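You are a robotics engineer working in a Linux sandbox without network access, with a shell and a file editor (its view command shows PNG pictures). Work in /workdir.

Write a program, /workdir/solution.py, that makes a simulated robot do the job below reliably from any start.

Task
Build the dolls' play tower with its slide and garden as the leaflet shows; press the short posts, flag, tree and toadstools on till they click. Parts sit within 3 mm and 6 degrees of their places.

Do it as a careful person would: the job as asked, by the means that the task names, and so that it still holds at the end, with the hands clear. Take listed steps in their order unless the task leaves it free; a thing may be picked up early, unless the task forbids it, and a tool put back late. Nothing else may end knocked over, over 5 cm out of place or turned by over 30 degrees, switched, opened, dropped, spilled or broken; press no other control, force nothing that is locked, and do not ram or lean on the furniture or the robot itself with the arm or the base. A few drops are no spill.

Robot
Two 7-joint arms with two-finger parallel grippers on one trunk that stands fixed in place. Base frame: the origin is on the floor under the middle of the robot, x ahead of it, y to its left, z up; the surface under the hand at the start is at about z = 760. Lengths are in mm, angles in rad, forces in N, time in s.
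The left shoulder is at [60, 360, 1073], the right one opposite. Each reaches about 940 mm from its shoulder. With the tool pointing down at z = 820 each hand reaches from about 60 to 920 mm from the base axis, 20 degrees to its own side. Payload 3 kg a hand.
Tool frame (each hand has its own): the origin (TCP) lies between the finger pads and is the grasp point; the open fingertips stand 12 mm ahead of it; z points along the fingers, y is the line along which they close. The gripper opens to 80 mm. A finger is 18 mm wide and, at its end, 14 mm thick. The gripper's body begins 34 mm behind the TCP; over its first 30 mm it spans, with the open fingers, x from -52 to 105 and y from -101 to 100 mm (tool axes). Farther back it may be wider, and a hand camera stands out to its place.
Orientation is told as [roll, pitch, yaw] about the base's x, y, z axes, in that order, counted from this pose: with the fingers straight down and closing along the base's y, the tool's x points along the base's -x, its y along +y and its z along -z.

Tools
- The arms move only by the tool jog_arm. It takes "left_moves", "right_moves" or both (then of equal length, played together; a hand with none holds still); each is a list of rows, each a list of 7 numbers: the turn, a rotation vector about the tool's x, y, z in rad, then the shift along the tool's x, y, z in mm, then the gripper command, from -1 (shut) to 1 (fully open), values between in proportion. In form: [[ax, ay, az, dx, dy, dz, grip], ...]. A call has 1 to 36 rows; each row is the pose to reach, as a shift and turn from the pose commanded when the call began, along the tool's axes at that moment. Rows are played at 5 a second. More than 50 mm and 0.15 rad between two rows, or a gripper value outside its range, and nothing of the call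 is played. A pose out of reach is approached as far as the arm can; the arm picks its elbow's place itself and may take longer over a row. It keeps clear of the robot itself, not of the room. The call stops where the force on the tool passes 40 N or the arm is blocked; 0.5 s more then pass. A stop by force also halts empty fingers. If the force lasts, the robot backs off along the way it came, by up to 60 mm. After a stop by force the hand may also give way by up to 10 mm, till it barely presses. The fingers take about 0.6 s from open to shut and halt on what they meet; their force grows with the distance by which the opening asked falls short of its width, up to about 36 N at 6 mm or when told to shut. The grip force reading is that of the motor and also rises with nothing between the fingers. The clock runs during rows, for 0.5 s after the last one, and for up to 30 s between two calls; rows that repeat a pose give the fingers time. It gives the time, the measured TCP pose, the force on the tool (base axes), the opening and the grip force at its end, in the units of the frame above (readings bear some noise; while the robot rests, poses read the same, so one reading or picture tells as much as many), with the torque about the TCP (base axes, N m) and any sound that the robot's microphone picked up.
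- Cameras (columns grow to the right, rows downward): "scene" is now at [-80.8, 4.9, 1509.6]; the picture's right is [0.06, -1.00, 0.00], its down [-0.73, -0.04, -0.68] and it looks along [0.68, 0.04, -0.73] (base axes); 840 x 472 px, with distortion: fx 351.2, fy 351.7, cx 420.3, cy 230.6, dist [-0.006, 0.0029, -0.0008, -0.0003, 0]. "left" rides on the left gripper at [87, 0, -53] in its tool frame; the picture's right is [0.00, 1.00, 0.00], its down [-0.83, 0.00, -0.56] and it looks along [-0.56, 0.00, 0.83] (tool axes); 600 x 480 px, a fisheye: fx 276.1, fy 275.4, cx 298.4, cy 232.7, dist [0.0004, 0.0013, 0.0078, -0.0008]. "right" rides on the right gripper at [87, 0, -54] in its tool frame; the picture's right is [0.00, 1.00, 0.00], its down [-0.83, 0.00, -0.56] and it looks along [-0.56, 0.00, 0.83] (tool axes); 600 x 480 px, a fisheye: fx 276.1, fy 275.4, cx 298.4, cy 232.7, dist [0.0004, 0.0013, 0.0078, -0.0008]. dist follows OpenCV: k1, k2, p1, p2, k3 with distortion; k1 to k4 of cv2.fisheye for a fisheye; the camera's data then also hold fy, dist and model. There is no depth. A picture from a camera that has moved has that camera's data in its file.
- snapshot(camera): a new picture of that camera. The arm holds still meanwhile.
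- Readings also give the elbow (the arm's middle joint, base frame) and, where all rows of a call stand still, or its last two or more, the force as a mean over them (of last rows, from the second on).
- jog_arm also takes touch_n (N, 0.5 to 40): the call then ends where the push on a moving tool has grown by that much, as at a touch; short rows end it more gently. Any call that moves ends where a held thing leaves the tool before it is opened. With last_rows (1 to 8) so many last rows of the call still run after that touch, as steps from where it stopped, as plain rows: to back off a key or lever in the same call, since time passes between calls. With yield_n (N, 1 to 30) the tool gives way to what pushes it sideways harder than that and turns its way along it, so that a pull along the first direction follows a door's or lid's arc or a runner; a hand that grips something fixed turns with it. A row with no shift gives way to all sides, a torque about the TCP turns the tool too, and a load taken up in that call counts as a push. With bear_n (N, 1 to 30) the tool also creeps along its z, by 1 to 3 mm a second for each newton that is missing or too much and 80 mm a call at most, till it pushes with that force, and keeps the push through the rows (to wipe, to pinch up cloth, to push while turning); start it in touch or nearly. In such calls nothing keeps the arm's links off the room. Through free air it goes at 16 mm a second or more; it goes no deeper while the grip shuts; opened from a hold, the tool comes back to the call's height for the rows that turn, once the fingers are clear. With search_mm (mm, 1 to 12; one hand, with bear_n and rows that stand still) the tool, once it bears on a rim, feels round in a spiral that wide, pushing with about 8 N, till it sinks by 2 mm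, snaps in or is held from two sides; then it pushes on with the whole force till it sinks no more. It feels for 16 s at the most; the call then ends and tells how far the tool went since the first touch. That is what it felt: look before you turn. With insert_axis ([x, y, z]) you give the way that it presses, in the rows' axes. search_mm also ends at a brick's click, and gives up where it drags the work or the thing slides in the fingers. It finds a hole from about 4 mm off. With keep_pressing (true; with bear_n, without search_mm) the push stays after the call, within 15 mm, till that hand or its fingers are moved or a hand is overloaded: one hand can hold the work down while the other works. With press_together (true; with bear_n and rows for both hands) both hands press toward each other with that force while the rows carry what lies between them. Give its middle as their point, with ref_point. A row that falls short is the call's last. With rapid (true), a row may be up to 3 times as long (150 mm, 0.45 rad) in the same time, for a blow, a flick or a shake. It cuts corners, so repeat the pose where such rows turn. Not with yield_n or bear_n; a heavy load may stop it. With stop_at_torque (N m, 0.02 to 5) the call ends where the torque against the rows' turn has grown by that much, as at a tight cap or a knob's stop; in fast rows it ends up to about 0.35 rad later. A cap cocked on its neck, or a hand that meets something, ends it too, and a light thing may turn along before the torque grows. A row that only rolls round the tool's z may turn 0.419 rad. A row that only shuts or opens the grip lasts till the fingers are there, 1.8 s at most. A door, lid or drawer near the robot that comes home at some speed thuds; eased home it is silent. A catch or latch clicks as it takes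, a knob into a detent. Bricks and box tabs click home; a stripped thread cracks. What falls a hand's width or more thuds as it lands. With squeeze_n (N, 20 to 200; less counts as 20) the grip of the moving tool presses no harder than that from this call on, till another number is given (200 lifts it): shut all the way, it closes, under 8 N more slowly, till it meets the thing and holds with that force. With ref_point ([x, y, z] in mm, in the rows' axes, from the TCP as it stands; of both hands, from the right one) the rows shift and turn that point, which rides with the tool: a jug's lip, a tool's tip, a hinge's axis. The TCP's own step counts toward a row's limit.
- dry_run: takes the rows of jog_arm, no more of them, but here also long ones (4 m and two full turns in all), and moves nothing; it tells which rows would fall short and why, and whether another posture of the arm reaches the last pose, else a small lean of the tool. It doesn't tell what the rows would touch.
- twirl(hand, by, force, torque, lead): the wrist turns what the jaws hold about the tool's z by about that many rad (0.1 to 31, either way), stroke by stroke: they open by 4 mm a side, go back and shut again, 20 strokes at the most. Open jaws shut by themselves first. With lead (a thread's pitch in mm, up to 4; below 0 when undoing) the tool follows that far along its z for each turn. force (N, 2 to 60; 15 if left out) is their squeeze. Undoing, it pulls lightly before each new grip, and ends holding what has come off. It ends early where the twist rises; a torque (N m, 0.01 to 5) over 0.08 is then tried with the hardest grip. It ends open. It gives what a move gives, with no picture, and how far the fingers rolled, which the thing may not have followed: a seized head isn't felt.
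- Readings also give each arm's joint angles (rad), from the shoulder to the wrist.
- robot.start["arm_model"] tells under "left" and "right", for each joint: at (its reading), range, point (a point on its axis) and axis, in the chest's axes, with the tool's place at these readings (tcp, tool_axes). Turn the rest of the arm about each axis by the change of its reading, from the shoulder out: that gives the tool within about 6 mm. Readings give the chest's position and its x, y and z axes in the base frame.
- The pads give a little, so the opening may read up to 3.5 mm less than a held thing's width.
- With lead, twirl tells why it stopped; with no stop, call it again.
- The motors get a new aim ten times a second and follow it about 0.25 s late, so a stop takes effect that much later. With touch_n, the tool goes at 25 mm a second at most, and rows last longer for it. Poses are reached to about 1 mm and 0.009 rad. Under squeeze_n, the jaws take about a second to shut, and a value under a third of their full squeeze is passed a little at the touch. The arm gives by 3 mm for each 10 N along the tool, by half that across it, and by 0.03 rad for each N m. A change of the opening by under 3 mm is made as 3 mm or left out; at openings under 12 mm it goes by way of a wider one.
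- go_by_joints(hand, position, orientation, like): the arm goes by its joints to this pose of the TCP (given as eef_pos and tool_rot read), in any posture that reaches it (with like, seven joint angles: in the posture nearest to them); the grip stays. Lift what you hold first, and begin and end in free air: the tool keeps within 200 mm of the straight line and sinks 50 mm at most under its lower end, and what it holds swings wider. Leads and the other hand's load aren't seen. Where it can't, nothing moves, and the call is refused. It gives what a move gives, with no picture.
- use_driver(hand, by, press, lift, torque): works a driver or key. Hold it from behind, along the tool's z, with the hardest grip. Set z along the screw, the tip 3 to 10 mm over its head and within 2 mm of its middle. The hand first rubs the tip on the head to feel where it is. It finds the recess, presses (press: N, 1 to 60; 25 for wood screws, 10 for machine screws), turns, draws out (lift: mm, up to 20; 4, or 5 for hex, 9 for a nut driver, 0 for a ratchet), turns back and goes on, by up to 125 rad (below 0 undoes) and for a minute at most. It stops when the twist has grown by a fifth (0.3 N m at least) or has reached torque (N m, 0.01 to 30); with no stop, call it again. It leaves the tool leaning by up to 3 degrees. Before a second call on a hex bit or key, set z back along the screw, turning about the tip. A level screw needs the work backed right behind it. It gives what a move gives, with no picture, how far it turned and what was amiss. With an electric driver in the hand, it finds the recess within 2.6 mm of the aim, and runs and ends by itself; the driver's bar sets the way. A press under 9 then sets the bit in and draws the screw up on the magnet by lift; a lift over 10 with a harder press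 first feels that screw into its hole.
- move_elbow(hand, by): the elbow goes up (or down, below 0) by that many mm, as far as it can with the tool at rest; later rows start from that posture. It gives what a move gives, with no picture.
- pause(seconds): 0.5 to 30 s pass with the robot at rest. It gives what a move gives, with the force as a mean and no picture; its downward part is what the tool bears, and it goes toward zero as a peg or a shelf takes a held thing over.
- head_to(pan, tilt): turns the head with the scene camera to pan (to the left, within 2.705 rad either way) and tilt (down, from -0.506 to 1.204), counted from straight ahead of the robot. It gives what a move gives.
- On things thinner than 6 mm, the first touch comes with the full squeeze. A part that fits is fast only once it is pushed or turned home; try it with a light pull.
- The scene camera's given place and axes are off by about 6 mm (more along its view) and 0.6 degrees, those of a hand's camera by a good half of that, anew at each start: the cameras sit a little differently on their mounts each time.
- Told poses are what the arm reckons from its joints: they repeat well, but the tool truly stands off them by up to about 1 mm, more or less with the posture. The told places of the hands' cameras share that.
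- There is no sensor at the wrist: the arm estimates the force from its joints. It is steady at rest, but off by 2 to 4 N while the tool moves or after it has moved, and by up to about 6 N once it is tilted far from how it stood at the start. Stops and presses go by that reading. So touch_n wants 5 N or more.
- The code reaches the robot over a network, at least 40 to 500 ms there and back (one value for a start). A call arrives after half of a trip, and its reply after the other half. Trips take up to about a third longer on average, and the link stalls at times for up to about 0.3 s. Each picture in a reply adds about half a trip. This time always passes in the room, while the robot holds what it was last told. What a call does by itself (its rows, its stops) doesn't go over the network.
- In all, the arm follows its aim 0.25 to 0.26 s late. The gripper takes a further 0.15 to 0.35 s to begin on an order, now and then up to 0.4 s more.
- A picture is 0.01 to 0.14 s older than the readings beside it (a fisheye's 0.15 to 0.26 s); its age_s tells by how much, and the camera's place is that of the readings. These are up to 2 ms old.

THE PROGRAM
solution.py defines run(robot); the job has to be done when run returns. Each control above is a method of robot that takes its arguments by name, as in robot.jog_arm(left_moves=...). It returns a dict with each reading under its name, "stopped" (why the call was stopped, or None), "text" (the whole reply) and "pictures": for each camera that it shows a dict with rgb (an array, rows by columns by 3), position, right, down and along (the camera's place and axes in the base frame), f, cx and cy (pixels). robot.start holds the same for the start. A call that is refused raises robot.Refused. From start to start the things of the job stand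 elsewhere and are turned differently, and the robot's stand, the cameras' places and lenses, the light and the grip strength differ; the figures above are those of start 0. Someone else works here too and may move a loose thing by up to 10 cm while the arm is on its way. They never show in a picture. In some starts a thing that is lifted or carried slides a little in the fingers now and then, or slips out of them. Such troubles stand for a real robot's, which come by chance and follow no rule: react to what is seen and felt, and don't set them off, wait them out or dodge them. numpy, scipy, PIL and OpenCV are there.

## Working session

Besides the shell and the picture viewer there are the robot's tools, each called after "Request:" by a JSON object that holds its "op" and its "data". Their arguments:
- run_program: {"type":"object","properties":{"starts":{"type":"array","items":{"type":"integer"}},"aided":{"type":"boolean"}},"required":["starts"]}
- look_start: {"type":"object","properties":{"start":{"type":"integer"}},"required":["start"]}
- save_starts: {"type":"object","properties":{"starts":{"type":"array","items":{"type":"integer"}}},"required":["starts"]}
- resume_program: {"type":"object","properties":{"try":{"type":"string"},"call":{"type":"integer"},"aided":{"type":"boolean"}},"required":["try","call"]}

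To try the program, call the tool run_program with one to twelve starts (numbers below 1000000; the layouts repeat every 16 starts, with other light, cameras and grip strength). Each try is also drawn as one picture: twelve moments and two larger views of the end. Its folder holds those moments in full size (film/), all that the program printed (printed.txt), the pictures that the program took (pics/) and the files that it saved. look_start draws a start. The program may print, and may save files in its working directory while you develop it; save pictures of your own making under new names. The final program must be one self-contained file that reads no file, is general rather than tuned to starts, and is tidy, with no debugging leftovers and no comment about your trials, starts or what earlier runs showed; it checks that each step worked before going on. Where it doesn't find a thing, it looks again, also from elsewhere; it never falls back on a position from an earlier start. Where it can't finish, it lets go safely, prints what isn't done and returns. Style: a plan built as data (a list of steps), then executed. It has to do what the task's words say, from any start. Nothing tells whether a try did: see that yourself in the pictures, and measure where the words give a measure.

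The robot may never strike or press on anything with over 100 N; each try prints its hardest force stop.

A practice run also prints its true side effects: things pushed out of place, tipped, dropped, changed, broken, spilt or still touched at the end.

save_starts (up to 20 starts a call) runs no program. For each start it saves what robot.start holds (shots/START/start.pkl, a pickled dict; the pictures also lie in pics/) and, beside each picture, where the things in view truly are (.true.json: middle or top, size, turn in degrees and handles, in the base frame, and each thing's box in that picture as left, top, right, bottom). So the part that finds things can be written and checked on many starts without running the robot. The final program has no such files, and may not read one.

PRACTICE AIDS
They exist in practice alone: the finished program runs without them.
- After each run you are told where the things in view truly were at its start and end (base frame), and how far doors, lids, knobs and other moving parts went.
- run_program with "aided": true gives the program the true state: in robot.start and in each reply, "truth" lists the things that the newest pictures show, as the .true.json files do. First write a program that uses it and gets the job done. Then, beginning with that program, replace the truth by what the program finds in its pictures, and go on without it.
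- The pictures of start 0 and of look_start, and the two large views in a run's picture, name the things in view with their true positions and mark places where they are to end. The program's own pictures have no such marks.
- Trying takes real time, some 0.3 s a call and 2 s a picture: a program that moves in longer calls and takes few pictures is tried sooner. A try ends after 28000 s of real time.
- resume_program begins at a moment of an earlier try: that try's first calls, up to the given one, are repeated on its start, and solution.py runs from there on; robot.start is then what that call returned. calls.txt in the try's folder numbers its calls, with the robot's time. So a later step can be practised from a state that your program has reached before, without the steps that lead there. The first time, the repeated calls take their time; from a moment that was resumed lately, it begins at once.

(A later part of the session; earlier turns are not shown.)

```bash
cd /workdir && cat src/g_survey.py src/h_hands.py
```

```text
# ---------------------------------------------------------------------------
# Moving about and looking
# ---------------------------------------------------------------------------

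# Views round a place: the spin and tilt of the hand (degrees) and the camera's distance.
CALIBRATION_VIEWS = [(0, 0, 260), (75, 25, 215), (0, -18, 290), (-85, 5, 250), (-170, 32, 200), (-170, 0, 250)]
SEARCH_VIEWS = [(75, 0, 210), (0, 5, 210), (-85, 0, 210), (-170, 10, 210)]
LOOKOUTS = [(540, 330), (620, 110), (760, 330), (420, 200)]
# The pictures tell the table's height no better than this; within it, the told height holds.
HEIGHT_DOUBT = 3.5
# How far the tool may truly stand from its told pose.
POSTURE_SLACK = (0.6, 0.6, 0.6, 0.0015, 0.0015, 0.0015)


class Surveyor:
    """Moves the hands freely and keeps the table's state up to date."""

    def __init__(self, robot):
        self.arms = [Arm(robot, "left"), Arm(robot, "right")]
        self.table = Table()
        self.hold = None

    def upright(self, arm, x, y, height):
        """The pose with the fingers down at a height above the table, as nearly as the arm reaches."""
        return arm.drawn_in(arm.posed(np.array([x, y, self.table.height + height]), -UP, 0.0))

    def travel(self, arm, goal):
        """Takes a hand, with what it holds, to a pose in free air."""
        hold = self.hold
        if hold and hold.arm is arm:
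            arm.move(Planner(self.table, hold.part).route(arm, goal, hold.width, hold.load), 30)
        else:
            arm.move(Planner(self.table).route(arm, goal, arm.opening), 38)

    def look(self, arm):
        view = arm.look()
        if self.hold:
            self.hold.part.pose = self.hold.pose
        return view

    def glance(self, arm, pose):
        """A view from a pose, or from as near to it as the hand gets."""
        planner = Planner(self.table)
        for _ in range(12):
            if min(planner.room(arm, pose, FULL_OPENING)) > 20 + 40 * bool(self.hold):
                break
            pose = arm.drawn_in(shift(z=20) @ pose)
        with suppress(Trouble):
            self.travel(arm, pose)
        return self.look(arm)

    def look_round(self, arm, place, outlooks):
        self.call_up(arm)
        return [self.glance(arm, arm.outlook(place, away, spin * DEG, tilt * DEG)) for spin, tilt, away in outlooks]

    def park(self, arm):
        rest = self.upright(arm, 380, arm.side * 520, 340)
        if distance(arm.pose, rest) > 20:
            self.travel(arm, rest)

    def call_up(self, arm):
        """Gets the other hand out of the way."""
        for other in self.arms:
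            if other is not arm:
                self.park(other)

    def nearest_arm(self, place):
        return self.hold.arm if self.hold else min(self.arms, key=lambda arm: np.linalg.norm(arm.shoulder - place))

    def find_bases(self):
        """Finds the plate and the trays; gives the views that were taken."""
        table, views = self.table, []
        for x, y in LOOKOUTS:
            for arm in sorted(self.arms, key=lambda arm: -abs(arm.pose[1, 3])):
                if abs(y) < 250:
                    self.call_up(arm)
                views.append(self.glance(arm, self.upright(arm, x, arm.side * y, 330)))
            table.plate = next((Thing(PLATE, pose) for pose, _ in table.search(views, PLATE)), None)
            table.trays = []
            for pose, _ in table.search(views, TRAY):
                table.trays.append(Thing(TRAY, pose))
            if table.plate and len(table.trays) >= 2:
                break
        if not table.plate:
            raise Trouble("the plate is not to be seen")
        return views

    def calibrate(self, arm, views):
        """Finds how the camera really sits on the hand, from the finger pads and the plate in these views."""
        table = self.table
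        for leeway, reaches in ((3.0, (20, 12, 6, 3)), (0.02, (4, 3, 2))):
            plate, mount = table.level(table.plate.pose), arm.mount
            sights = table.sights(views, PLATE, plate)
            pads = [(view, pad, "dark", []) for view in views for pad in OPEN_PADS]

            def poses_at(values):
                camera, moved = arm.camera @ mount @ nudge(values[:6]), varied(PLATE, plate, values[6:12])
                slack = dict(zip(views, values[12:].reshape(-1, 6)))
                seen = {view: inverse(view.tool @ nudge(slack[view]) @ camera) @ moved for view in views}
                return [seen[sight[0]] for sight in sights] + [inverse(camera)] * len(pads)

            sigmas = (3, 3, 4, 0.007, 0.007, 0.007) + (8, 8, leeway, 0.001, 0.001, 0.05) + POSTURE_SLACK * len(views)
            result = fit(sights + pads, poses_at, sigmas, reaches)
            if result.share < 0.65:
                raise Trouble("the views of the plate do not agree")
            arm.mount = mount @ nudge(result.values[:6])
            table.plate.pose = varied(PLATE, plate, result.values[6:12])
            if abs(result.values[8]) > HEIGHT_DOUBT:
                table.height = table.plate.pose[2, 3]
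        trace(arm.name, arm.mount[:3, 3], rotation_vector(arm.mount) / DEG, round(result.share, 2), table.plate.pose[:3, 3])

    def view_tray(self, arm, tray):
        x, y = tray.middle[:2]
        return [self.glance(arm, self.upright(arm, x + ahead, y + arm.side * outward, height))
                for ahead, outward, height in ((-100, -30, 220), (-30, 110, 290), (120, 90, 290), (90, -40, 220))]

    def take_stock(self, views, allowed):
        """Adds the parts of the kit that are still missing, where the views show them."""
        for kind, count in KIT:
            missing = count - sum(part.kind is kind for part in self.table.parts)
            for pose, _ in islice(self.table.search(views, kind, allowed), missing):
                self.table.parts.append(Thing(kind, pose))

    def survey(self):
        """Finds the plate, the trays, the parts and what stands round them."""
        table = self.table
        views, tray_views = self.find_bases(), {}
        for arm in self.arms:
            views += self.look_round(arm, table.plate.middle, CALIBRATION_VIEWS)
            self.calibrate(arm, views[-len(CALIBRATION_VIEWS):])
            for tray in table.trays:
                if tray.middle[1] * arm.side > 0:
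                    tray_views[tray] = self.view_tray(arm, tray)
        for tray, seen in tray_views.items():
            tray.pose = table.level(table.fitted(seen, TRAY, table.level(tray.pose), reaches=(10, 5, 3))[0])
            self.take_stock(seen, lambda points: tray.outside(points) < 5)
            views += seen
        table.map_clutter(views)
        table.map_bare_spots(views)
        table.holders = [(part.kind, part.pose) for part in table.parts if not part.kind.stands]
        for kind, count in KIT:
            missing = count - sum(part.kind is kind for part in table.parts)
            table.parts += [Thing(kind, shift(*table.plate.middle[:2], 0), lost=True) for _ in range(missing)]

    def prepare(self):
        """Surveys the table, afresh if the views do not agree."""
        for attempts_left in (2, 1, 0):
            try:
                return self.survey()
            except Trouble as trouble:
                if not attempts_left:
                    raise
                print(f"survey: {trouble}")
                self.table = Table()

    def search_at(self, place):
        views = self.look_round(self.nearest_arm(place), place, SEARCH_VIEWS)
        for view in views:
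            view.single_out_white()
        return views

    def seek(self, thing, place, tried):
        """Looks for a lost thing round a place, and more closely where there is a sign of it. Gives the views if it is found."""
        table = self.table
        views = self.search_at(place)
        pose, result = table.fitted(views, thing.kind, thing.pose, without=thing)
        if result.sure and table.accept(thing, pose, result):
            trace("still there", thing.kind.name)
            return views
        if thing is table.plate:
            return any(table.accept(thing, *found) for found in table.search(views, PLATE)) and views
        for spot in table.clues(views, thing, place):
            if all(np.linalg.norm(spot - other) > 15 for other in tried):
                tried.append(spot)
                close = views if np.linalg.norm((spot - place)[:2]) < 45 else self.search_at(spot)
                if table.locate(close, thing, spot):
                    return close
        return None

    def find(self, thing):
        """Looks for a lost thing round its last place, then over the rest of the work."""
        table, tried = self.table, []
        sides = [table.plate.middle + offset for offset in ([-220, 170, 0], [-220, -170, 0], [130, 0, 0])]
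        places = [base.middle for base in table.trays + [table.plate]] + sides
        thing.searches += 1
        for x, y, _ in [thing.middle] + sorted(places, key=lambda place: np.linalg.norm(place - thing.middle)):
            views = self.seek(thing, np.array([x, y, table.height + 20]), tried)
            if views:
                with suppress(Changed):
                    table.review(views[1], self.others(thing))
                return

    def others(self, *without):
        """The things on the table, but for these and what is held."""
        return [thing for thing in self.table.things if thing not in without and not (self.hold and thing is self.hold.part)]


# ---------------------------------------------------------------------------
# Taking a part and setting it down
# ---------------------------------------------------------------------------

# How far a part may sit from its pose in the hand: as taken, after it has sunk or swung too, and with the fingers open.
AS_TAKEN = (1, 0.7, 0.8, 0.01, 0.012, 0.03)
SUNK = (1.5, 0.7, 8, 0.01, 0.02, 0.03)
SWUNG = (3, 0.7, 6, 0.02, 0.25, 0.05)
CLINGING = (5, 5, 3, 0.03, 0.03, 0.03)
SWINGS = [(0, 0, z, 0, angle, 0) for z in (0, -10) for angle in (0, 0.35, -0.35, 0.7, -0.7)]
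# How far the plate, and the parts that take another, may show from their poses.
PLATE_SEEN = (4, 4, 0.5, 0.002, 0.002, 0.03)
HOST_SEEN = (1.5, 1.5, 0.5, 0.004, 0.004, 0.02)
# Places to try round a seat: toward the camera, where it judges worst, and across.
PECKS = [(0, 0, 0)] + [(sign * x, sign * y, 0) for x, y in ((1.8, 0), (0.9, 1.4), (0.9, -1.4), (3.6, 0), (2.7, 1.4), (2.7, -1.4))
                       for sign in (1, -1)]
IN_SEAT = 3.5
CLICK_FORCES = (18, 27, 33)
# After so many setbacks in one grip, a part is just laid down.
HOPELESS = 4
CLOSE_VIEWS = [(0, 0, 170), (-85, 5, 170), (-170, 5, 170)]


@dataclass
class Hold:
    """A part between the fingers."""
    arm: Arm
    part: Thing
    grip: Grip
    inside: np.ndarray        # the part's pose in the tool's frame
    taken: np.ndarray         # that pose when it was taken, or when it was last seen to have slid
    setbacks: int = 0

    @property
    def pose(self):
        return self.arm.pose @ self.inside

    @property
    def width(self):
        return self.grip.pinch.width

    @property
    def load(self):
        return apply(self.inside, self.part.kind.solid.surface[::3])

    @property
    def firm(self):
        """Whether the fingers still stand as far apart as the part is wide."""
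        return self.arm.width > max(self.width - 4, 0.5 * self.width)

    def tool_for(self, seat, height):
        """The tool's pose at which the part stands at a height over a seat."""
        return shift(z=height) @ aligned(self.part.kind, seat, self.pose) @ inverse(self.inside)


class Handler(Surveyor):
    """Picks and places parts under the eye of the hand's camera."""

    aim = None                # the reach that a hand is on its way to

    def approach(self, part, reach):
        """Brings the open hand to a part, measuring on the way where it lies."""
        table, arm, self.aim = self.table, reach.arm, reach
        part.pose = reach.part
        relative = inverse(part.pose) @ reach.tool
        self.call_up(arm)
        arm.opening = reach.grip.opening
        ready = reach.tool @ STAND_OFF
        way = Planner(table).way_up(arm, ready, ready[2, 3] + 60, arm.opening)
        self.travel(arm, way.pop())
        views = [self.look(arm)]
        table.review(views[-1], table.things)
        arm.ease(way + [part.pose @ relative @ STAND_OFF])
        views.append(self.look(arm))
        table.review(views[-1], [part])
        pose, result = table.fitted(views, part.kind, part.pose, (3, 3, 0.6, 0.003, 0.003, 0.1), (6, 3, 2), part)
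        trace("part", result.values.round(2), round(result.share, 2), round(result.filled, 2), round(result.matched))
        if not result.good:
            part.lost = True
            raise Trouble(f"the {part.kind.name} does not show clearly")
        part.pose = aligned(part.kind, pose, reach.part)
        tool = part.pose @ relative
        arm.ease([tool @ shift(z=-36), tool], 8)

    def pick(self, part, take):
        arm, grip = take.arm, take.grip
        self.approach(part, take)
        arm.grip(0)
        if abs(arm.width + 0.5 - grip.pinch.width) > min(3.5, 0.6 * grip.pinch.width):
            raise Trouble(f"the fingers shut to {arm.width:.1f} mm")
        x, _, z = apply(inverse(arm.pose) @ part.pose, grip.pinch.point) - apply(inverse(grip.tool), grip.pinch.point)
        inside = shift(x, 0, z) @ inverse(grip.tool)
        self.hold, part.clicked, part.laid_out = Hold(arm, part, grip, inside, inside), False, False

    def snatch(self, part, take):
        """Takes a part by whatever comes between the pads, which serves only to lay it down elsewhere."""
        arm = take.arm
        self.approach(part, take)
        arm.grip(0)
        if arm.width < 1.5:
            raise Trouble("the fingers shut on nothing")
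        inside = inverse(arm.pose) @ part.pose
        self.hold = Hold(arm, part, replace(take.grip, pinch=Pinch((0, 0, 0), arm.width + 0.5)), inside, inside, HOPELESS)

    def lift(self):
        hold = self.hold
        hold.part.pose = hold.pose
        hold.arm.ease([shift(z=self.table.depth(hold.part) + LIFT) @ hold.arm.pose], 8)

    def inspect_hold(self, view):
        """Measures how the part sits between the fingers."""
        hold, kind = self.hold, self.hold.part.kind
        to_camera = inverse(view.pose) @ view.tool
        sights = self.table.sights([view], kind, view.tool @ hold.inside, hold.part)

        def inside(values):
            return hold.taken @ hold.grip.frame @ nudge(values) @ inverse(hold.grip.frame)

        def fitted(sigmas, reaches, start=None):
            return fit(sights, lambda values: [to_camera @ inside(values)] * len(sights), sigmas, reaches, start, 0.6)

        result = firm = fitted(AS_TAKEN, (6, 3, 2))
        for sigmas, start in [(SUNK, None)] + [(SWUNG, start) for start in SWINGS]:
            if start is None or not result.sure and (kind is not RAILING or not result.good):
                other = fitted(sigmas, (30, 14, 6, 3, 2), start)
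                if (other.against(result.values) > 8 + 2 * result.against(other.values)
                        and other.share > max(result.share - 0.03, min(2 * firm.share, 0.55)) and other.filled > result.filled - 0.1):
                    result = other
        trace("hold", *[f"{r.values[:3].round(1)} {(r.values[3:] / DEG).round(1)} {r.share:.2f} {r.filled:.2f} {r.matched:.0f}" for r in [firm] + [result] * (result is not firm)], "SLID" * (result is not firm))
        if not hold.firm or result.share < 0.28:
            raise Trouble("the part is not seen between the fingers")
        hold.inside = inside(result.values)
        if result is not firm:
            hold.taken = hold.inside
        hold.part.pose = hold.pose

    def measure_plate(self, views):
        """Brings the plate's pose up to date. Gives the shift by which the views show it off that level pose."""
        table = self.table
        table.review(views[-1], [table.plate])
        pose, result = table.fitted(views, PLATE, table.plate.pose, PLATE_SEEN, (10, 5, 3, 2))
        trace("plate", result.values[:3], result.values[3:] / DEG, round(result.share, 2), round(result.matched))
        if not result.good and result.sought > 80 and table.plate.miss(views[-1]):
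            raise Changed("the plate is not where it was")
        if not result.good or result.sought < 80:
            return np.eye(4)
        table.move_plate(pose)
        return pose @ inverse(table.plate.pose)

    def find_seat(self, views, step):
        """Where the part has to go, as the plate and the parts that take it show in the views."""
        table = self.table
        seat = self.measure_plate(views) @ table.seat(step)
        sights, poses = [], []
        for host in table.parts:
            if host.step and host.kind is step.host:
                found = table.sights(views, host.kind, host.pose, host)
                sights += found
                poses += [inverse(table.seat(step)) @ host.pose] * len(found)
        if not sights:
            return seat

        def poses_at(values):
            return [inverse(sight[0].pose) @ seat @ nudge(values) @ pose for sight, pose in zip(sights, poses)]

        result = fit(sights, poses_at, HOST_SEEN, (10, 6, 3, 2))
        trace("host", result.values[:3], result.values[3:] / DEG, round(result.share, 2), round(result.matched))
        return seat @ nudge(result.values)

    def carry(self, move):
        """Brings the held part to just over its goal, measuring both on the way. Gives the goal's pose."""
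        hold, step, self.aim = self.hold, move.step, move.put
        arm, kind, travel = hold.arm, hold.part.kind, move.travel
        ready = shift(z=travel + LIFT) @ move.put.tool
        way = Planner(self.table, hold.part).way_up(arm, ready, ready[2, 3] + 35, hold.width, hold.load)
        self.travel(arm, way[-1])
        views, goal = [], move.put.part
        for height in (None, travel + LIFT, travel + 4):
            if height:
                arm.ease([hold.tool_for(goal, height)], 12)
            views = views[-1:] + [self.look(arm)]
            self.inspect_hold(views[-1])
            if not height:
                self.table.review(views[-1], self.others())
            if step:
                goal = self.find_seat(views, step)
            trace("off", (hold.pose - goal)[:3, 3], round(offset_between(kind, goal, hold.pose)[1] / DEG, 1))
            tool = hold.tool_for(goal, 0)
            if not arm.reaches(tool) or Planner(self.table, hold.part).room(arm, tool, hold.grip.opening)[0] < -2:
                raise Changed("the part has slid, so that the hand has no room")
        return goal

    def line_up(self, seat, height):
        """Brings the held part exactly over a seat, coming down to it each time so that the joints rest alike."""
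        hold = self.hold
        for _ in range(3):
            goal = hold.tool_for(seat, height)
            if np.linalg.norm((hold.pose - seat)[:2, 3]) < 0.35 and angle_between(goal, hold.arm.pose) < 0.007:
                break
            hold.arm.move([shift(z=5) @ goal, goal], 10)
        trace("lined", (hold.pose - seat)[:3, 3], round(angle_between(goal, hold.arm.pose) / DEG, 1))

    def sink(self, seat):
        """Lowers the held part till it touches. Gives its height over the seat."""
        hold = self.hold
        hold.arm.push(-UP * (max((hold.pose - seat)[2, 3], 0) + 6), 6)
        trace("sunk", (hold.pose - seat)[:3, 3], hold.arm.force)
        return (hold.pose - seat)[2, 3]

    def feel(self, seat, radius):
        """Lets the held part, which is in touch, feel round for its way in. Gives its height over the seat."""
        arm = self.hold.arm
        arm.play([arm.pose] * 2, bear_n=10, search_mm=radius, insert_axis=[float(v) for v in -arm.pose[2, :3]])
        trace("search", radius, (self.hold.pose - seat)[:3, 3], arm.reply["stopped"])
        return self.sink(seat)

    def insert(self, seat, travel):
        """Lets the held part down into its seat; where it meets a rim, tries round about and then feels for it."""
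        arm, lowest, highest = self.hold.arm, math.inf, travel
        across = turn(z=heading(arm.pose))
        for peck in PECKS:
            self.line_up(shift(*apply(across, peck)) @ seat, travel + 4)
            height = self.sink(seat)
            highest = max(highest, height)
            home = IN_SEAT + min(highest - travel, 4)
            if home < height < lowest - 0.4:
                lowest = height
                arm.press(12)
                height = self.sink(seat)
                if home < height < highest - 1.2:
                    height = self.feel(seat, 2)
            if height < home:
                return
        self.line_up(seat, travel + 4)
        if self.sink(seat) > home and self.feel(seat, 5) > home:
            raise Trouble("the part does not go in")

    def click(self, arm, heard_before):
        """Presses harder and harder till a click is heard. Tells whether one was."""
        for force in CLICK_FORCES:
            if arm.clicks == heard_before:
                z0 = arm.pose[2, 3]; trace("press", force)
                arm.press(force)
                trace("pressed", round(arm.pose[2, 3] - z0, 1), arm.force)
        return arm.clicks > heard_before

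    def release(self):
        """Opens the fingers and draws them back; if the part comes along, grips it again. Gives a view from there."""
        hold, self.hold = self.hold, None
        arm, part = hold.arm, hold.part
        arm.grip(hold.grip.opening)
        arm.ease([arm.pose @ STAND_OFF])
        view = self.look(arm)
        _, stayed = self.table.fitted([view], part.kind, part.pose, SEATED, without=part)
        _, came = self.table.fitted([view], part.kind, hold.pose, CLINGING, (24, 12, 6, 3, 2), part)
        trace("released", *[f"{r.share:.2f} {r.filled:.2f} {r.matched:.0f}" for r in (stayed, came)])
        if came.good and came.score > stayed.score and not part.clicked:
            arm.grip(0)
            if hold.firm:
                self.hold = hold
                raise Changed(f"the {part.kind.name} clings to a finger")
            arm.grip(hold.grip.opening)
        return view

    def place(self, move):
        hold, step = self.hold, move.step
        arm, part = hold.arm, hold.part
        goal, heard_before = self.carry(move), arm.clicks
        if move.travel:
            self.insert(goal, move.travel)
        else:
            self.sink(goal)
        if step and step.clicks:
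            part.clicked = self.click(arm, heard_before)
        elif step:
            arm.press(9)
        part.pose, part.doubt = aligned(part.kind, goal, hold.pose), 2.0
        view = self.release()
        if step:
            self.check_seat(part, step, arm, [view, self.look_across(arm, part)])
        elif lean(goal) > 0.01:
            part.lost = part.laid_out = True
        else:
            self.table.review(view, [part])

    def misplaced(self, views, placed):
        """Measures the (part, step) pairs that should be in their seats. Lists the parts that are seen not to be."""
        table, found = self.table, []
        offset = self.measure_plate(views)
        for part, step in placed:
            seat = aligned(part.kind, table.seat(step), part.pose)
            _, result = table.fitted(views, part.kind, offset @ seat, SEATED, (14, 8, 4, 2), part)
            trace("placed", step.name, result.values[:3], result.values[3:] / DEG, round(result.share, 2), round(result.filled, 2), round(result.matched), "plate", table.plate.pose[:3, 3])
            shows = result.good or part.clicked and result.filled > 0.6
            shown = replace(part, pose=varied(part.kind, seat, result.values), lost=not shows)
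            if result.sought > 60 and not table.sits(shown, step):
                found.append(part)
        return found

    def check_seat(self, part, step, arm, views):
        """Makes sure that a part sits in its seat: by these views, or else by more from all round."""
        table = self.table
        part.pose = aligned(part.kind, table.seat(step), part.pose)
        if self.misplaced(views, [(part, step)]):
            views = self.look_round(arm, part.middle, CLOSE_VIEWS)
            if self.misplaced(views, [(part, step)]):
                pose, result = table.fitted(views, part.kind, part.pose, ANYHOW, (16, 8, 4, 2), part)
                part.step, part.pose, part.lost = None, pose, not result.good
                raise Trouble(f"the {part.kind.name} does not sit in its place")
        part.pose = aligned(part.kind, table.seat(step), part.pose)

    def look_across(self, arm, part):
        """A view of a part that the hand has just left, from a quarter turn round."""
        spin = arm.spin(arm.pose) / DEG
        return self.look_round(arm, part.middle, [(spin - math.copysign(85, spin + 45), 5, 170)])[0]

    def press_home(self, part, step):
        """Presses with the fingertips on a part that stands in its seat but has not clicked."""
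        planner = Planner(self.table, part)
        reaches = [planner.reach(arm, grip, part.kind, part.pose, LIFT) for arm in self.arms for grip in presses(part.kind)]
        reach = min(filter(None, reaches), key=lambda reach: reach.cost + reach.grip.cost, default=None)
        if not reach:
            raise Trouble(f"no hand can press on the {part.kind.name}")
        arm, heard_before = reach.arm, reach.arm.clicks
        self.approach(part, reach)
        arm.push(-UP * 14, 6)
        part.clicked = self.click(arm, heard_before)
        arm.ease([arm.pose @ STAND_OFF])
        self.check_seat(part, step, arm, [self.look(arm), self.look_across(arm, part)])

    def lay_down(self):
        """Lays the held part on a bare piece of the table, just as it is held."""
        hold, table = self.hold, self.table
        arm, part = hold.arm, hold.part
        planner, held = Planner(table, part), np.vstack([hold.load, *hand_corners(hold.width)])
        options = []
        for (cost, spot), yaw in product(table.free_spots(part)[:8], np.arange(8) * math.pi / 4):
            pose = turn(z=yaw) @ arm.pose
            pose[:3, 3] += spot - [*apply(pose @ hold.inside, part.kind.solid.middle)[:2], apply(pose, held)[:, 2].min() - 5]
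            options.append((cost + abs(wrap(yaw)) + planner.strain(arm, pose, hold.grip.opening, 50, math.inf), pose))
        cost, pose = min(options, key=lambda option: option[0], default=(math.inf, None))
        if cost < math.inf:
            self.travel(arm, shift(z=50) @ pose)
        arm.touch(arm.path([shift(z=table.height - 10 - apply(arm.pose, held)[:, 2].min()) @ arm.pose], 3.0), 6)
        part.pose, part.lost, part.laid_out = hold.pose, True, False
        self.release()

    def recover(self, trouble):
        """Brings the hand that was at work into a safe state and sees what has become of the things near it."""
        hold, aim, self.aim = self.hold, self.aim, None
        if aim and not isinstance(trouble, Changed) and LEFT_THE_TOOL not in str(trouble):
            aim.arm.failures.append(aim.tool)
            if hold:
                hold.setbacks += 1
        if hold:
            hold.arm.grip(0)
            if hold.firm:
                self.lift()
                return
            self.hold, part = None, hold.part
            part.pose, part.lost = shift(z=self.table.height - hold.pose[2, 3]) @ hold.pose, True
        if aim:
            arm = aim.arm
            arm.grip(aim.grip.opening)
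            if min(Planner(self.table).room(arm, arm.pose, arm.opening)) < 12:
                arm.ease([arm.pose @ STAND_OFF])
            self.table.review(self.look(arm), self.others())
```

```bash
cd /workdir && cat src/e_table.py
```

```text
# ---------------------------------------------------------------------------
# What lies on the table, as far as the pictures have shown it
# ---------------------------------------------------------------------------

# How far a thing may be expected from its pose: shifts along x, y, z and turns about them.
LYING = (6, 6, 1.0, 0.003, 0.003, 0.12)
SEATED = (1, 1, 4, 0.02, 0.02, 0.05)
ANYHOW = (6, 6, 6, 0.15, 0.15, 0.15)


@dataclass(eq=False)
class Thing:
    kind: Kind
    pose: np.ndarray
    doubt: float = 6.0        # how far off the pose may be
    step: Step = None         # the step that built it in
    clicked: bool = False
    lost: bool = False
    laid_out: bool = False    # whether a hand has laid it where it is
    searches: int = 0
    missed_from: list = field(default_factory=list)   # the camera's places from which it did not show as expected

    def miss(self, view):
        """Takes it for lost, unless a view from the same place has raised that alarm before. Tells whether it does."""
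        eye = view.pose[:3, 3]
        self.lost = all(np.linalg.norm(eye - other) > 30 for other in self.missed_from)
        self.missed_from.append(eye)
        return self.lost

    @property
    def middle(self):
        return apply(self.pose, self.kind.solid.middle)

    def outside(self, points):
        """How far the points lie beside the thing's outline on the table; below 0 within it."""
        return (np.abs(apply(inverse(self.pose), points)[..., :2]) - self.kind.solid.high[:2]).max(-1)


def varied(kind, pose, values):
    """The pose, shifted and turned about the kind's middle along the axes in which it is given."""
    middle = apply(pose, kind.solid.middle)
    return shift(*middle) @ nudge(values) @ shift(*-middle) @ pose


def offset_between(kind, pose, other):
    """The distance and the angle between two poses of a kind, leaving out the turns that do not change it."""
    gap = float(np.linalg.norm(apply(pose, kind.solid.middle) - apply(other, kind.solid.middle)))
    if not kind.folds:
        return gap, lean(inverse(pose) @ other)
    return gap, min(angle_between(pose @ alike, other) for alike in kind.turns)


def aligned(kind, pose, like):
    """Of the poses in which the kind looks the same as at pose, the one that is turned most nearly as like is."""
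    if kind.folds:
        return min((pose @ alike for alike in kind.turns), key=lambda option: angle_between(option, like))
    between = inverse(pose) @ like
    return pose @ turn(z=math.atan2(between[1, 0] - between[0, 1], between[0, 0] + between[1, 1]))


def rivals(kind, scored, most):
    """The best of the (score, pose) guesses that are turned unlike each other."""
    scored, chosen = sorted(scored, key=lambda guess: -guess[0]), []
    for score, pose in scored:
        if len(chosen) == most or chosen and score < 0.6 * scored[0][0]:
            break
        if all(offset_between(kind, pose, rival)[1] > 0.45 for rival in chosen):
            chosen.append(pose)
    return chosen


class Table:
    def __init__(self):
        self.height = 760.0
        self.plate = None
        self.trays, self.parts = [], []
        self.clutter = np.zeros((0, 3), np.float32)
        self.bare_spots, self.holders = [], []

    @property
    def things(self):
        return self.parts + [self.plate] * (self.plate is not None)

    def level(self, pose):
        """The pose that lies flat on the table where the given one does."""
        return shift(*pose[:2, 3], self.height) @ turn(z=heading(pose))

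    def floor(self, points):
        """The height of the table, tray or plate under the points."""
        heights = np.full(points.shape[:-1], self.height)
        for tray in self.trays:
            heights[tray.outside(points) < 0] = self.height + TRAY_FLOOR
        if self.plate:
            heights[self.plate.outside(points) < 0] = self.height + PLATE_TOP
        return heights

    def beyond_work(self, points):
        """How far the points lie beside or behind the trays and the plate, where other people's things stand."""
        bases = self.trays + [self.plate] * (self.plate is not None)
        if not bases:
            return np.full(points.shape[:-1], 200.0)
        gaps = np.min([base.outside(points) for base in bases], axis=0)
        front = min(apply(base.pose, base.kind.solid.corners)[:, 0].min() for base in bases)
        return np.minimum(gaps, points[..., 0] - front)

    def map_clutter(self, views):
        """Keeps the points near the work that stand on the table and through which no view shows a bare surface."""
        grid = level_grid(8.0)[:, :, None] + np.outer(self.height + np.arange(16, 270, 8.0), UP)
        beyond = self.beyond_work(grid[:, :, 0])
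        nearby = (beyond > 8) & (beyond < 140)
        points = grid[nearby]
        hidden, bare = np.zeros(points.shape[:2]), np.zeros(points.shape[:2], bool)
        for view in views:
            pixels = view.pixels(apply(inverse(view.pose), points))
            shown = sample(view.open_part, pixels) > 0.9
            surface = np.maximum.reduce([view.likely(colour) for colour in ("white", "sand", "lawn")])
            clear = sample(cv2.blur(surface, (7, 7)), pixels) > 0.85
            bare |= shown & clear
            hidden += shown & ~clear
        filled = np.zeros(grid.shape[:3], bool)
        filled[nearby] = ~bare & (hidden >= 3)
        lumps = ndimage.label(ndimage.binary_dilation(filled), np.ones((3, 3, 3)))[0]
        self.clutter = grid[filled & np.isin(lumps, lumps[:, :, :3])].astype(np.float32)

    def map_bare_spots(self, views):
        """Keeps places in front of the work where the table is bare all round."""
        grid = level_grid(8.0) + UP * self.height
        votes, voters = 0, 0.5
        for view in views:
            pixels = view.pixels(apply(inverse(view.pose), grid))
            shown = sample(view.open_part, pixels) > 0.9
            votes, voters = votes + shown * sample(view.likely("white"), pixels), voters + shown
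        bare = ndimage.binary_erosion(votes / voters > 0.6, np.ones((17, 17)), border_value=1)
        spots = grid[::7, ::7][bare[::7, ::7]]
        self.bare_spots = spots[(self.beyond_work(spots) < 0) & (np.abs(spots[:, 1]) < 330)]

    def obstacles(self, without=(), ahead=()):
        """Points all over the things that the hand and its load must keep clear of, once the steps ahead are done."""
        clouds = [apply(thing.pose, thing.kind.solid.surface) for thing in self.parts if thing not in without]
        clouds += [apply(self.seat(step), step.kind.solid.surface) for step in ahead]
        if self.plate:
            clouds.append(apply(self.plate.pose, PLATE.solid.surface[PLATE.solid.surface[:, 2] > PLATE_TOP + 1]))
        clouds += [apply(tray.pose, TRAY_RIM.surface) for tray in self.trays]
        return np.vstack(clouds + [[0, 0, 0]]).astype(np.float32)

    def blockers(self, view, kind, pose, without=None):
        """The hand and the things that may hide a part of the kind at this pose, in the camera's frame."""
        to_camera = inverse(view.pose)
        target = apply(to_camera @ pose, kind.solid.middle)
        found = [(view.hand, to_camera @ view.tool)]
        for thing in self.parts:
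            middle, radius = apply(to_camera, thing.middle), thing.kind.solid.radius
            along = np.clip(middle @ unit(target), 0, np.linalg.norm(target))
            if thing is not without and np.linalg.norm(middle - along * unit(target)) < radius + kind.solid.radius:
                found.append((thing.kind.solid, to_camera @ thing.pose))
        return found

    def sights(self, views, kind, pose, without=None):
        """What there is to fit of a kind at about this pose."""
        looks = kind.looks + [(PLATE_HOLES, "dark")] * (kind is PLATE)
        return [(view, shape, colour, blockers) for view in views
                for blockers in [self.blockers(view, kind, pose, without)] for shape, colour in looks]

    def fitted(self, views, kind, pose, sigmas=LYING, reaches=(6, 3, 2), without=None):
        """The pose near the given one that the views show, and how well they do."""
        sights = self.sights(views, kind, pose, without)
        to_cameras = [inverse(sight[0].pose) for sight in sights]

        def poses_at(values):
            moved = varied(kind, pose, values)
            return [to_camera @ moved for to_camera in to_cameras]

        result = fit(sights, poses_at, sigmas, reaches)
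        return varied(kind, pose, result.values), result

    def overlaps(self, kind, pose, without=None):
        """Whether a kind at this pose would be in the same place as a known thing."""
        points = apply(pose, kind.solid.surface[::5])
        middle = apply(pose, kind.solid.middle)
        for thing in self.trays if kind is TRAY else self.parts:
            apart = np.linalg.norm(thing.middle - middle)
            if thing is without or thing.lost or apart > thing.kind.solid.radius + kind.solid.radius:
                continue
            if apart < 10 or (thing.kind.solid.gap(apply(inverse(thing.pose), points)) < -1).mean() > 0.03:
                return True
        return False

    def search(self, views, kind, allowed=None, rest=None, without=None):
        """Yields the poses at which the views show the kind at rest, best guess first; allowed picks the places to try."""
        if kind in (TRAY, PLATE):
            found = flat_guesses(views, kind, self.height)
        else:
            found = guesses(views, kind, shift(z=kind.raised) if rest is None else rest, self.floor, allowed)
        found.sort(key=lambda guess: -guess[0])
        for _ in range(10):
            if not found or found[0][0] < 0.15:
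                return
            place = apply(found[0][1], kind.solid.middle)
            here = [np.linalg.norm(apply(pose, kind.solid.middle) - place) < 0.6 * kind.solid.radius for _, pose in found]
            fits = [self.fitted(views, kind, pose, reaches=(8, 5, 3, 2), without=without)
                    for pose in rivals(kind, list(compress(found, here)), 4)]
            found = [guess for guess, near in zip(found, here) if not near]
            pose, result = max(fits, key=lambda pair: pair[1].score)
            shows = result.share > 0.3 if kind is TRAY else result.good and result.filled > 0.7
            if shows and result.matched > 25 and not self.overlaps(kind, pose, without):
                yield pose, result

    def free_depths(self, view, thing):
        """How far off a lost thing would show in each direction of a view: up to other parts, but not before like ones."""
        depths = np.full(view.coarse_rays.shape[:2], 2000, np.float32)
        for part in self.parts:
            if not part.lost:
                reached = view.depths(part.kind.solid, part.pose)
                depths = np.minimum(depths, np.where(np.isfinite(reached) & (part.kind.colour == thing.kind.colour), 0, reached))
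        return view.enlarged(cv2.erode(depths, np.ones((2, 2))))

    def clues(self, views, thing, place):
        """Lists the spots round a place where the views show the colour of a lost part, the likeliest first."""
        radius = thing.kind.looks[0][0].radius
        step = float(np.clip(radius / 8, 4, 8))
        cells = level_grid(step)
        allowed = around(place, 240)(cells) & (self.beyond_work(cells) < 110)
        grid = cells[:, :, None] + np.outer(self.height + np.arange(4, 240, step), UP)
        points, votes, voters = grid[allowed], 0, 0
        for view in views:
            local = apply(inverse(view.pose), points)
            pixels = view.pixels(local)
            shown = sample(view.open_part, pixels) * (np.linalg.norm(local, axis=-1) < sample(self.free_depths(view, thing), pixels))
            votes, voters = votes + shown * sample(cv2.dilate(view.likely(thing.kind.colour), None), pixels), voters + shown
        filled = np.zeros(grid.shape[:3], np.float32)
        filled[allowed] = (votes > 1.5) * (votes > 0.7 * voters) * votes * (points[..., 2] > self.floor(points) + 1)
        density = ndimage.gaussian_filter(filled, radius / 3 / step) - ndimage.gaussian_filter(filled, radius / step)
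        density /= 1 + np.linalg.norm((grid - thing.middle)[..., :2], axis=-1) / 300
        spots, evidence, weights = [], grid[filled > 0], filled[filled > 0]
        while len(spots) < 3 and density.max() > 0.01:
            spot = grid[np.unravel_index(density.argmax(), density.shape)]
            density[np.linalg.norm(grid - spot, axis=-1) < radius + 15] = 0
            for _ in range(3):
                spot = np.average(evidence, axis=0, weights=weights * (np.linalg.norm(evidence - spot, axis=1) < 1.2 * radius) + 1e-9)
            if all(np.linalg.norm(spot - other) > 15 for other in spots):
                spots.append(spot)
        return spots

    def locate(self, views, thing, spot):
        """Seeks a lost part at a spot, however it may be turned. Tells whether it was found."""
        kind, found, masked = thing.kind, [], [copy(view) for view in views]
        for view in masked:
            view.open_part = view.open_part * (self.free_depths(view, thing) > np.linalg.norm(spot - view.pose[:3, 3]))
        for pose in rivals(kind, guesses_at(masked, kind, spot), 10):
            for reaches in ((12, 8, 5), (5, 3, 2)):
                pose, result = self.fitted(views, kind, pose, ANYHOW, reaches, thing)
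            found.append((result.score, pose, result))
            rest, middle = kind.toppled(pose), apply(pose, kind.solid.middle)
            floor, base = self.floor(middle[None])[0], middle[2] - apply(rest, kind.solid.middle)[2]
            pose, result = self.fitted(views, kind, shift(*middle[:2], floor if base < floor + 4 else base) @ rest, without=thing)
            found.append((result.score * (1.3 if lean(pose) < 0.05 else 1.2), pose, result))
        trace("locate", kind.name, spot.round(), *[f"| {s:.0f} {p[:3, 3].round()} {lean(p) / DEG:.0f} {r.share:.2f} {r.filled:.2f}" for s, p, r in sorted(found, key=lambda o: -o[0])[:3]])
        _, pose, result = max(found, key=lambda option: option[0])
        return result.good and self.accept(thing, pose, result)

    def accept(self, thing, pose, result):
        """Takes the pose for a lost thing if enough of it shows and there is room for it. Tells whether that is so."""
        points = apply(pose, thing.kind.solid.corners)
        if result.matched < 60 or points[:, 2].min() < self.height - 4 or thing is not self.plate and self.overlaps(thing.kind, pose, thing):
            return False
        self.update(thing, pose, 3.0)
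        return True

    def update(self, thing, pose, doubt):
        thing.doubt, thing.lost, thing.searches = doubt, False, 0
        if thing is self.plate:
            self.move_plate(pose)
        else:
            thing.pose = aligned(thing.kind, pose, thing.pose)

    def follow(self, view, thing):
        """Brings a thing's pose up to date from a view. Tells whether it is not where it was."""
        kind, sight = thing.kind, view.pose[:3, 3] - thing.middle
        doubt = 2 + sight @ sight / (60 * max(sight[2], 1))
        if doubt > 14:
            return False
        pose, result = self.fitted([view], kind, thing.pose, reaches=(10, 5, 3, 2), without=thing)
        if result.sought < (250 if thing is self.plate else 50):
            return False
        if not result.sure and result.filled < 0.75:
            rest = shift(*-thing.pose[:2, 3], -self.floor(thing.middle[None])[0]) @ thing.pose
            for other, better in islice(self.search([view], kind, around(thing.middle, 130), rest, thing), 1):
                if better.sure and better.share > result.share + 0.15 and thing.miss(view):
                    trace("elsewhere", kind.name, (other - thing.pose)[:3, 3], round(result.share, 2), round(result.filled, 2), round(better.share, 2))
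                    if result.filled < 0.45 and kind is not RAILING:
                        self.update(thing, other, doubt)
                        thing.lost = True
                    return True
        if not result.good:
            trace("unsure", kind.name, round(result.share, 2), round(result.filled, 2), round(result.sought), round(doubt))
            return result.filled < 0.45 and result.sought > 80 and doubt < 10 and thing.miss(view)
        gap, angle = offset_between(kind, thing.pose, pose)
        moved = gap > doubt + thing.doubt or (angle > 0.2 and result.sure)
        if moved:
            trace("moved", kind.name, (pose - thing.pose)[:3, 3], round(angle, 2), round(result.share, 2), round(doubt))
        if moved or doubt < 1.2 * thing.doubt:
            self.update(thing, pose, doubt)
        return moved

    def review(self, view, things):
        """Follows those of the things that are loose, and raises Changed if one of them has been moved."""
        moved = [thing.kind.name for thing in things if not (thing.step or thing.lost) and self.follow(view, thing)]
        if moved:
            raise Changed(f"not where it was: {', '.join(moved)}")

    def seat(self, step):
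        return self.plate.pose @ step.seat

    def sits(self, part, step):
        """Whether the part is in the step's seat. One that has clicked there is taken to be home."""
        seat = self.seat(step)
        x, y, z = part.middle - apply(seat, part.kind.solid.middle)
        gap, angle = offset_between(part.kind, part.pose, seat)
        near = gap < 12 if part.clicked else math.hypot(x, y) < 3.5 and -6 < z < 2.5 and angle < 0.1
        return part.kind is step.kind and not part.lost and near

    def depth(self, part):
        """How deep the part stands in one of its seats."""
        offsets = [(step, (part.pose - self.seat(step))[:3, 3]) for step in PLAN if step.kind is part.kind]
        return max([step.travel - z for step, (x, y, z) in offsets if math.hypot(x, y) < 6 and z > -6] + [0.0])

    def free_spots(self, part):
        """Lists (cost, place) on the bare table where the part could be put, best first."""
        others = np.array([other.middle[:2] for other in self.parts if other is not part])
        found = [((max(170 - np.linalg.norm(others - spot[:2], axis=1).min(), 0) / 30) ** 2
                  + (np.linalg.norm(spot - self.plate.middle) / 300) ** 2, spot) for spot in self.bare_spots]
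        return sorted(found, key=lambda pair: pair[0])

    def stands(self, part):
        """Lists (cost, pose, depth) where the part could be set aside upright, on the table or in a holder."""
        kind = part.kind
        if kind.stands:
            yaws = np.arange(0, 2 * math.pi / kind.folds, math.pi / 2) if kind.folds else [0]
            return [(cost, shift(*spot) @ turn(z=yaw), 0.0) for cost, spot in self.free_spots(part) for yaw in yaws][:20]
        return [(4.0, pose, HOLDER_DEPTH) for held, pose in self.holders
                if held is kind and all(other is part or distance(other.pose, pose) > 20 for other in self.parts)]

    def move_plate(self, pose):
        """Takes a new pose of the plate, with what is built on it."""
        pose = self.level(pose)
        for part in self.parts:
            if part.step:
                part.pose = pose @ inverse(self.plate.pose) @ part.pose
        self.plate.pose = pose


def around(place, radius):
    return lambda points: np.linalg.norm(points[..., :2] - place[:2], axis=-1) < radius
```

```bash
cd /workdir && cat src/i_builder.py; cat dev/rec.py dev/drop.py; cat dev/show.sh
```

```text
# ---------------------------------------------------------------------------
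# Carrying out the plan
# ---------------------------------------------------------------------------

DETOUR_COST = 3.5
AWKWARD_COST, WORST_COST = 35.0, 60.0
ATTEMPTS = 16
FINAL_VIEWS = [(0, -10, 260), (75, 0, 260), (-85, 0, 260), (-170, 5, 260)]


class Stuck(Exception):
    """The job cannot go on."""


class Builder(Handler):
    """Chooses the moves for each step and sees them through."""

    def loose(self, kind=None):
        return [part for part in self.table.parts if not (part.step or part.lost) and kind in (None, part.kind)]

    def open_steps(self):
        return [step for step in PLAN if not any(part.step is step for part in self.table.parts)]

    def set_aside(self, part, bound, away_from=None):
        """The best move that stands a part where it can be taken to its seat later, or None."""
        table, best, steps = self.table, None, self.open_steps()
        step = next(step for step in steps if step.kind is part.kind)
        now, later = Planner(table, part), Planner(table, part, ahead=steps[:steps.index(step)])
        for cost, stand, depth in table.stands(part):
            if distance(stand, part.pose) < 15 or (away_from is not None and distance(stand, away_from) < 140):
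                continue
            move = now.transfer(self.arms, part, stand, depth, bound - cost)
            onward = move and later.transfer(self.arms, Thing(part.kind, stand), table.seat(step), step.travel,
                                             bound - cost - move.cost)
            if onward:
                best = move
                best.cost = bound = cost + move.cost + onward.cost
        return best

    def forward(self, part, step, bound):
        """The best move that brings a part to its seat, or else to a stand on the way there, or None."""
        move = Planner(self.table, part).transfer(self.arms, part, self.table.seat(step), step.travel, bound)
        if move:
            move.step, bound = step, move.cost
        return bound > DETOUR_COST and self.set_aside(part, bound - DETOUR_COST) or move

    def make_way(self, part, step, bound):
        """The best move that sets aside another part which is in the way of this one, or None."""
        best, seat = None, self.table.seat(step)
        for other in self.loose():
            if other is not part and min(distance(other.pose, part.pose), distance(other.pose, seat)) < 140:
                freed = Planner(self.table, part, other).transfer(self.arms, part, seat, step.travel, bound)
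                move = freed and self.set_aside(other, bound - freed.cost, part.pose)
                if move:
                    best = move
                    best.cost = bound = move.cost + freed.cost
        return best

    def lay_out(self, part, step):
        """The move that lays a part in the open, righted as far as may be and so that it can be taken on, or None."""
        planner = Planner(self.table, part)
        moves = list(islice(planner.lay_outs(self.arms, part), 8))
        for move in moves:
            rest = shift(*apply(move.put.part, part.kind.solid.middle)[:2], self.table.height) @ part.kind.toppled(move.put.part)
            if self.forward(Thing(part.kind, rest), step, AWKWARD_COST):
                return move
        if moves:
            return moves[0]
        take = planner.grab(self.arms, part)
        return take and Move(part, take, None, take.cost, 0.0)

    def next_move(self, step):
        """The move that does the step, or one that leads up to it."""
        best, bound, parts = None, WORST_COST, self.loose(step.kind)
        for plan, extra in ((self.forward, 0), (self.make_way, DETOUR_COST)):
            for part in parts:
                move = bound > extra and plan(part, step, bound - extra)
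                if move:
                    best, bound = move, move.cost + (0 if move.step else DETOUR_COST)
        for part in parts:
            if bound > AWKWARD_COST and (not best or lean(part.pose) > 0.1 and not part.laid_out):
                best = self.lay_out(part, step) or best
        if not best:
            for part in parts:
                part.lost = True
            raise Trouble("no hand can bring the part to its place")
        return best

    def onward_move(self, step):
        """The move that brings the held part to its seat or else aside, in the grip that it has now, or None."""
        table, hold = self.table, self.hold
        part, best, bound = hold.part, None, WORST_COST
        goals = [(DETOUR_COST + 6 + cost, stand, depth, None) for cost, stand, depth in table.stands(part) if hold.setbacks < HOPELESS]
        if part.kind is step.kind and hold.setbacks < HOPELESS - 1:
            goals.insert(0, (0.0, table.seat(step), step.travel, step))
        planner, grip = Planner(table, part), replace(hold.grip, tool=inverse(hold.inside))
        for cost, goal, travel, its_step in goals:
            put = planner.reach(hold.arm, grip, part.kind, goal, travel + LIFT, bound - cost)
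            if put:
                bound = cost + put.cost
                best = Move(part, None, put, bound, travel, its_step)
        return best

    def find_lost(self, kind):
        """Looks once for each thing that has gone missing, and again for those that are needed now."""
        for thing in self.table.things[::-1]:
            needed = thing.kind is PLATE or (thing.kind is kind and not self.loose(kind))
            while thing.lost and (thing.kind is PLATE or not self.hold) and thing.searches < (2 if needed else 1):
                self.find(thing)
        if self.table.plate.lost or not (self.hold or self.loose(kind)):
            raise Stuck(f"the {PLATE.name if self.table.plate.lost else kind.name} is not to be found")

    def advance(self, step):
        """Does the next thing that the step needs."""
        self.find_lost(step.kind)
        seated = [part for part in self.loose(step.kind) if self.table.sits(part, step)]
        if self.hold:
            move = self.onward_move(step)
            trace("=>", move and move.step and move.step.name, move and round(move.cost, 1))
            self.place(move) if move else self.lay_down()
        elif not seated:
            move = self.next_move(step)
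            trace("==", move.part.kind.name, move.step and move.step.name, move.take.arm.name, round(math.acos(-move.take.tool[2, 2]) / DEG), move.put and round(math.acos(-move.put.tool[2, 2]) / DEG), move.put and move.take.grip.pinch.point, round(move.cost, 1))
            self.pick(move.part, move.take) if move.put else self.snatch(move.part, move.take)
            self.lift()
            self.place(move) if move.put else self.lay_down()
        else:
            part = seated[0]
            for _ in range(2):
                if step.clicks and not part.clicked:
                    self.press_home(part, step)
            part.step, part.pose = step, aligned(part.kind, self.table.seat(step), part.pose)
        self.aim = None

    def carry_out(self, step):
        for _ in range(ATTEMPTS):
            if step not in self.open_steps():
                return
            try:
                self.advance(step)
            except Trouble as trouble:
                print(f"{step.name}: {trouble}")
                trace("TROUBLE", trouble)
                with suppress(Trouble):
                    self.recover(trouble)
        if step in self.open_steps():
            raise Stuck(f"{step.name} did not work")

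    def inspect(self):
        """Looks at the tower from all round and opens again the steps whose parts are out of place."""
        table = self.table
        middle = table.plate.middle + 70 * UP
        arm = self.nearest_arm(middle)
        with suppress(Changed):
            for part in self.misplaced(self.look_round(arm, middle, FINAL_VIEWS), [(part, part.step) for part in table.parts]):
                if part.kind is not SANDPIT and all(step.host is not part.kind for step in PLAN):
                    with suppress(Trouble):
                        self.check_seat(part, part.step, arm, self.look_round(arm, part.middle, CLOSE_VIEWS[:2]))

    def finish(self):
        """Lets go of what is held and takes the hands clear."""
        with suppress(Trouble):
            if self.hold:
                self.lay_down()
        for arm in sorted(self.arms, key=lambda arm: -abs(arm.pose[1, 3])):
            with suppress(Trouble):
                self.park(arm)


def run(robot):
    builder = Builder(robot)
    try:
        builder.prepare()
        for _ in range(2):
            for step in PLAN:
                builder.carry_out(step)
            builder.inspect()
            if not builder.open_steps():
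                break
    except (Trouble, Stuck) as trouble:
        print(f"Stopped: {trouble}")
    builder.finish()
    undone = [step.name for step in builder.open_steps()]
    print(f"Not done: {', '.join(undone)}" if undone else "The play tower is built.")
# dev only: records replies for replay, saves the state at each step for resuming
import pickle as _pk, traceback as _tb, time as _tm, os as _os, json as _js
np.set_printoptions(precision=2,suppress=True,linewidth=200)
_R=[None]
_LOG=open('trace.txt','w')
def trace(*a): print(f'[{_R[0].base+len(_R[0].log)}]' if _R[0] else '',*a,file=_LOG,flush=True)
class _Rec:
    def __init__(s,r): s._r=r; s.start=r.start; s.Refused=r.Refused; s.log=[]; s.base=0
    def __getattr__(s,name):
        f=getattr(s._r,name)
        def call(**kw):
            try: rep=f(**kw)
            except s.Refused as e:
                s.log.append((name,kw,('refused',str(e)))); trace('REFUSED',name,e); raise
            d=dict(rep)
            if d.get('pictures'): d['pictures']={c:{**p,'rgb':cv2.imencode('.jpg',np.asarray(p['rgb']),[1,98,cv2.IMWRITE_JPEG_SAMPLING_FACTOR,cv2.IMWRITE_JPEG_SAMPLING_FACTOR_444])[1]} for c,p in d['pictures'].items()}
            s.log.append((name,kw,d)); return rep
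        return call
_KINDS={k.name:k for k in [k for k,_ in KIT]+[TRAY,PLATE]}
class _P(_pk.Pickler):
    def persistent_id(s,o):
        if isinstance(o,Kind): return ('kind',o.name)
        if isinstance(o,Step) and any(o is x for x in PLAN): return ('step',o.name)
        if isinstance(o,_Rec): return ('robot',0)
        if isinstance(o,type) and globals().get(o.__name__) is o and o.__module__==Kind.__module__: return ('cls',o.__name__)
class _U(_pk.Unpickler):
    def persistent_load(s,p):
        return {'kind':lambda n:_KINDS[n],'step':lambda n:[x for x in PLAN if x.name==n][0],'robot':lambda n:_R[0],'cls':lambda n:globals()[n]}[p[0]](p[1])
_run=run; _carry=Builder.carry_out
_CFG=_js.load(open('/workdir/dev/cfg.json'))
class _Stop(BaseException): pass
def _saving(self,step,*a):
    n=_R[0].base+len(_R[0].log)
    if step.name==_CFG.get('until'): raise _Stop()
    with open(f'state_{n}.pkl','wb') as f: _P(f).dump(self.__dict__)
    trace('state',step.name); return _carry(self,step,*a)
Builder.carry_out=_saving
def run(robot):
    r=_R[0]=_Rec(robot); t=_tm.time()
    try:
        if robot.start.get('clock',1)>0.5 and _CFG.get('state'):
            r.base=int(_CFG['state'].split('state_')[1].split('.')[0])
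            def init(self,robot):
                self.__dict__.update(_U(open(_CFG['state'],'rb')).load())
            Builder.__init__=init; Builder.prepare=lambda self:None
            def skipping(self,step,*a):
                if not any(p.step is step for p in self.table.parts): return _saving(self,step,*a)
            Builder.carry_out=skipping
        _run(r)
    except _Stop: pass
    except Exception as e: trace(_tb.format_exc()); print(repr(e))
    finally:
        _pk.dump((robot.start,r.log),open('rec.pkl','wb')); print('calls',len(r.log),'real s',round(_tm.time()-t),'cpu s',round(_tm.process_time()))


# dev only: drops parts on purpose and skips clicks
_D={}
def _setup(b):
    if not _D:
        rnd=np.random.default_rng(int(abs(_R[0].start['left_eef_pos'][0]*10+np.asarray(_R[0].start['pictures']['left']['rgb']).sum()))+_CFG.get('seed',0))
        kinds=[_KINDS[k] for k in _CFG.get('kinds',[k.name for k,_ in KIT])]
        chosen=[kinds[i] for i in rnd.permutation(len(kinds))[:_CFG.get('drops',0)]]
        _D['drop']={[s for s in PLAN if s.kind is k][rnd.integers(sum(s.kind is k for s in PLAN))].name:rnd.uniform(0.05,0.95) for k in chosen}
        cl=[s.name for s in PLAN if s.clicks]
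        _D['noclick']={cl[i] for i in rnd.permutation(len(cl))[:_CFG.get('noclick',0)]}
        print('DROPS',{k:round(v,2) for k,v in _D['drop'].items()},'NOCLICK',_D['noclick'])
_travel=Surveyor.travel
def _dropping(self,arm,goal):
    hold=self.hold
    if hold and hold.arm is arm and self.aim:
        _setup(self); step=self.open_steps()[0]
        if step.name in _D['drop'] and step.kind is hold.part.kind:
            f=_D['drop'].pop(step.name)
            poses=arm.path(Planner(self.table,hold.part).route(arm,goal,hold.width,hold.load),30)
            arm.play(poses[:max(int(f*len(poses)),1)]); trace('DROP',step.name,hold.pose[:3,3])
            arm.grip(80); arm.grip(0)
            raise Trouble('the held thing left the tool (emulated)')
    return _travel(self,arm,goal)
Surveyor.travel=_dropping
_click=Handler.click
def _noclick(self,arm,before):
    _setup(self); step=self.open_steps()[0]
    if step.name in _D['noclick']:
        _D['noclick'].discard(step.name); trace('NOCLICK',step.name); return arm.clicks>before
    return _click(self,arm,before)
Handler.click=_noclick
#!/bin/bash
# show.sh folder from to  (call numbers)
awk -v a=$2 -v b=$3 '{n=substr($1,2)+0} $1!~/^\[/{if(p)print;next} {p=(n>=a&&n<=b)} p' /workdir/runs/$1/trace.txt | grep -v "\] lined\|\] plate \|\] host \|\] press \|\] released" | cut -c1-${4:-190}
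```

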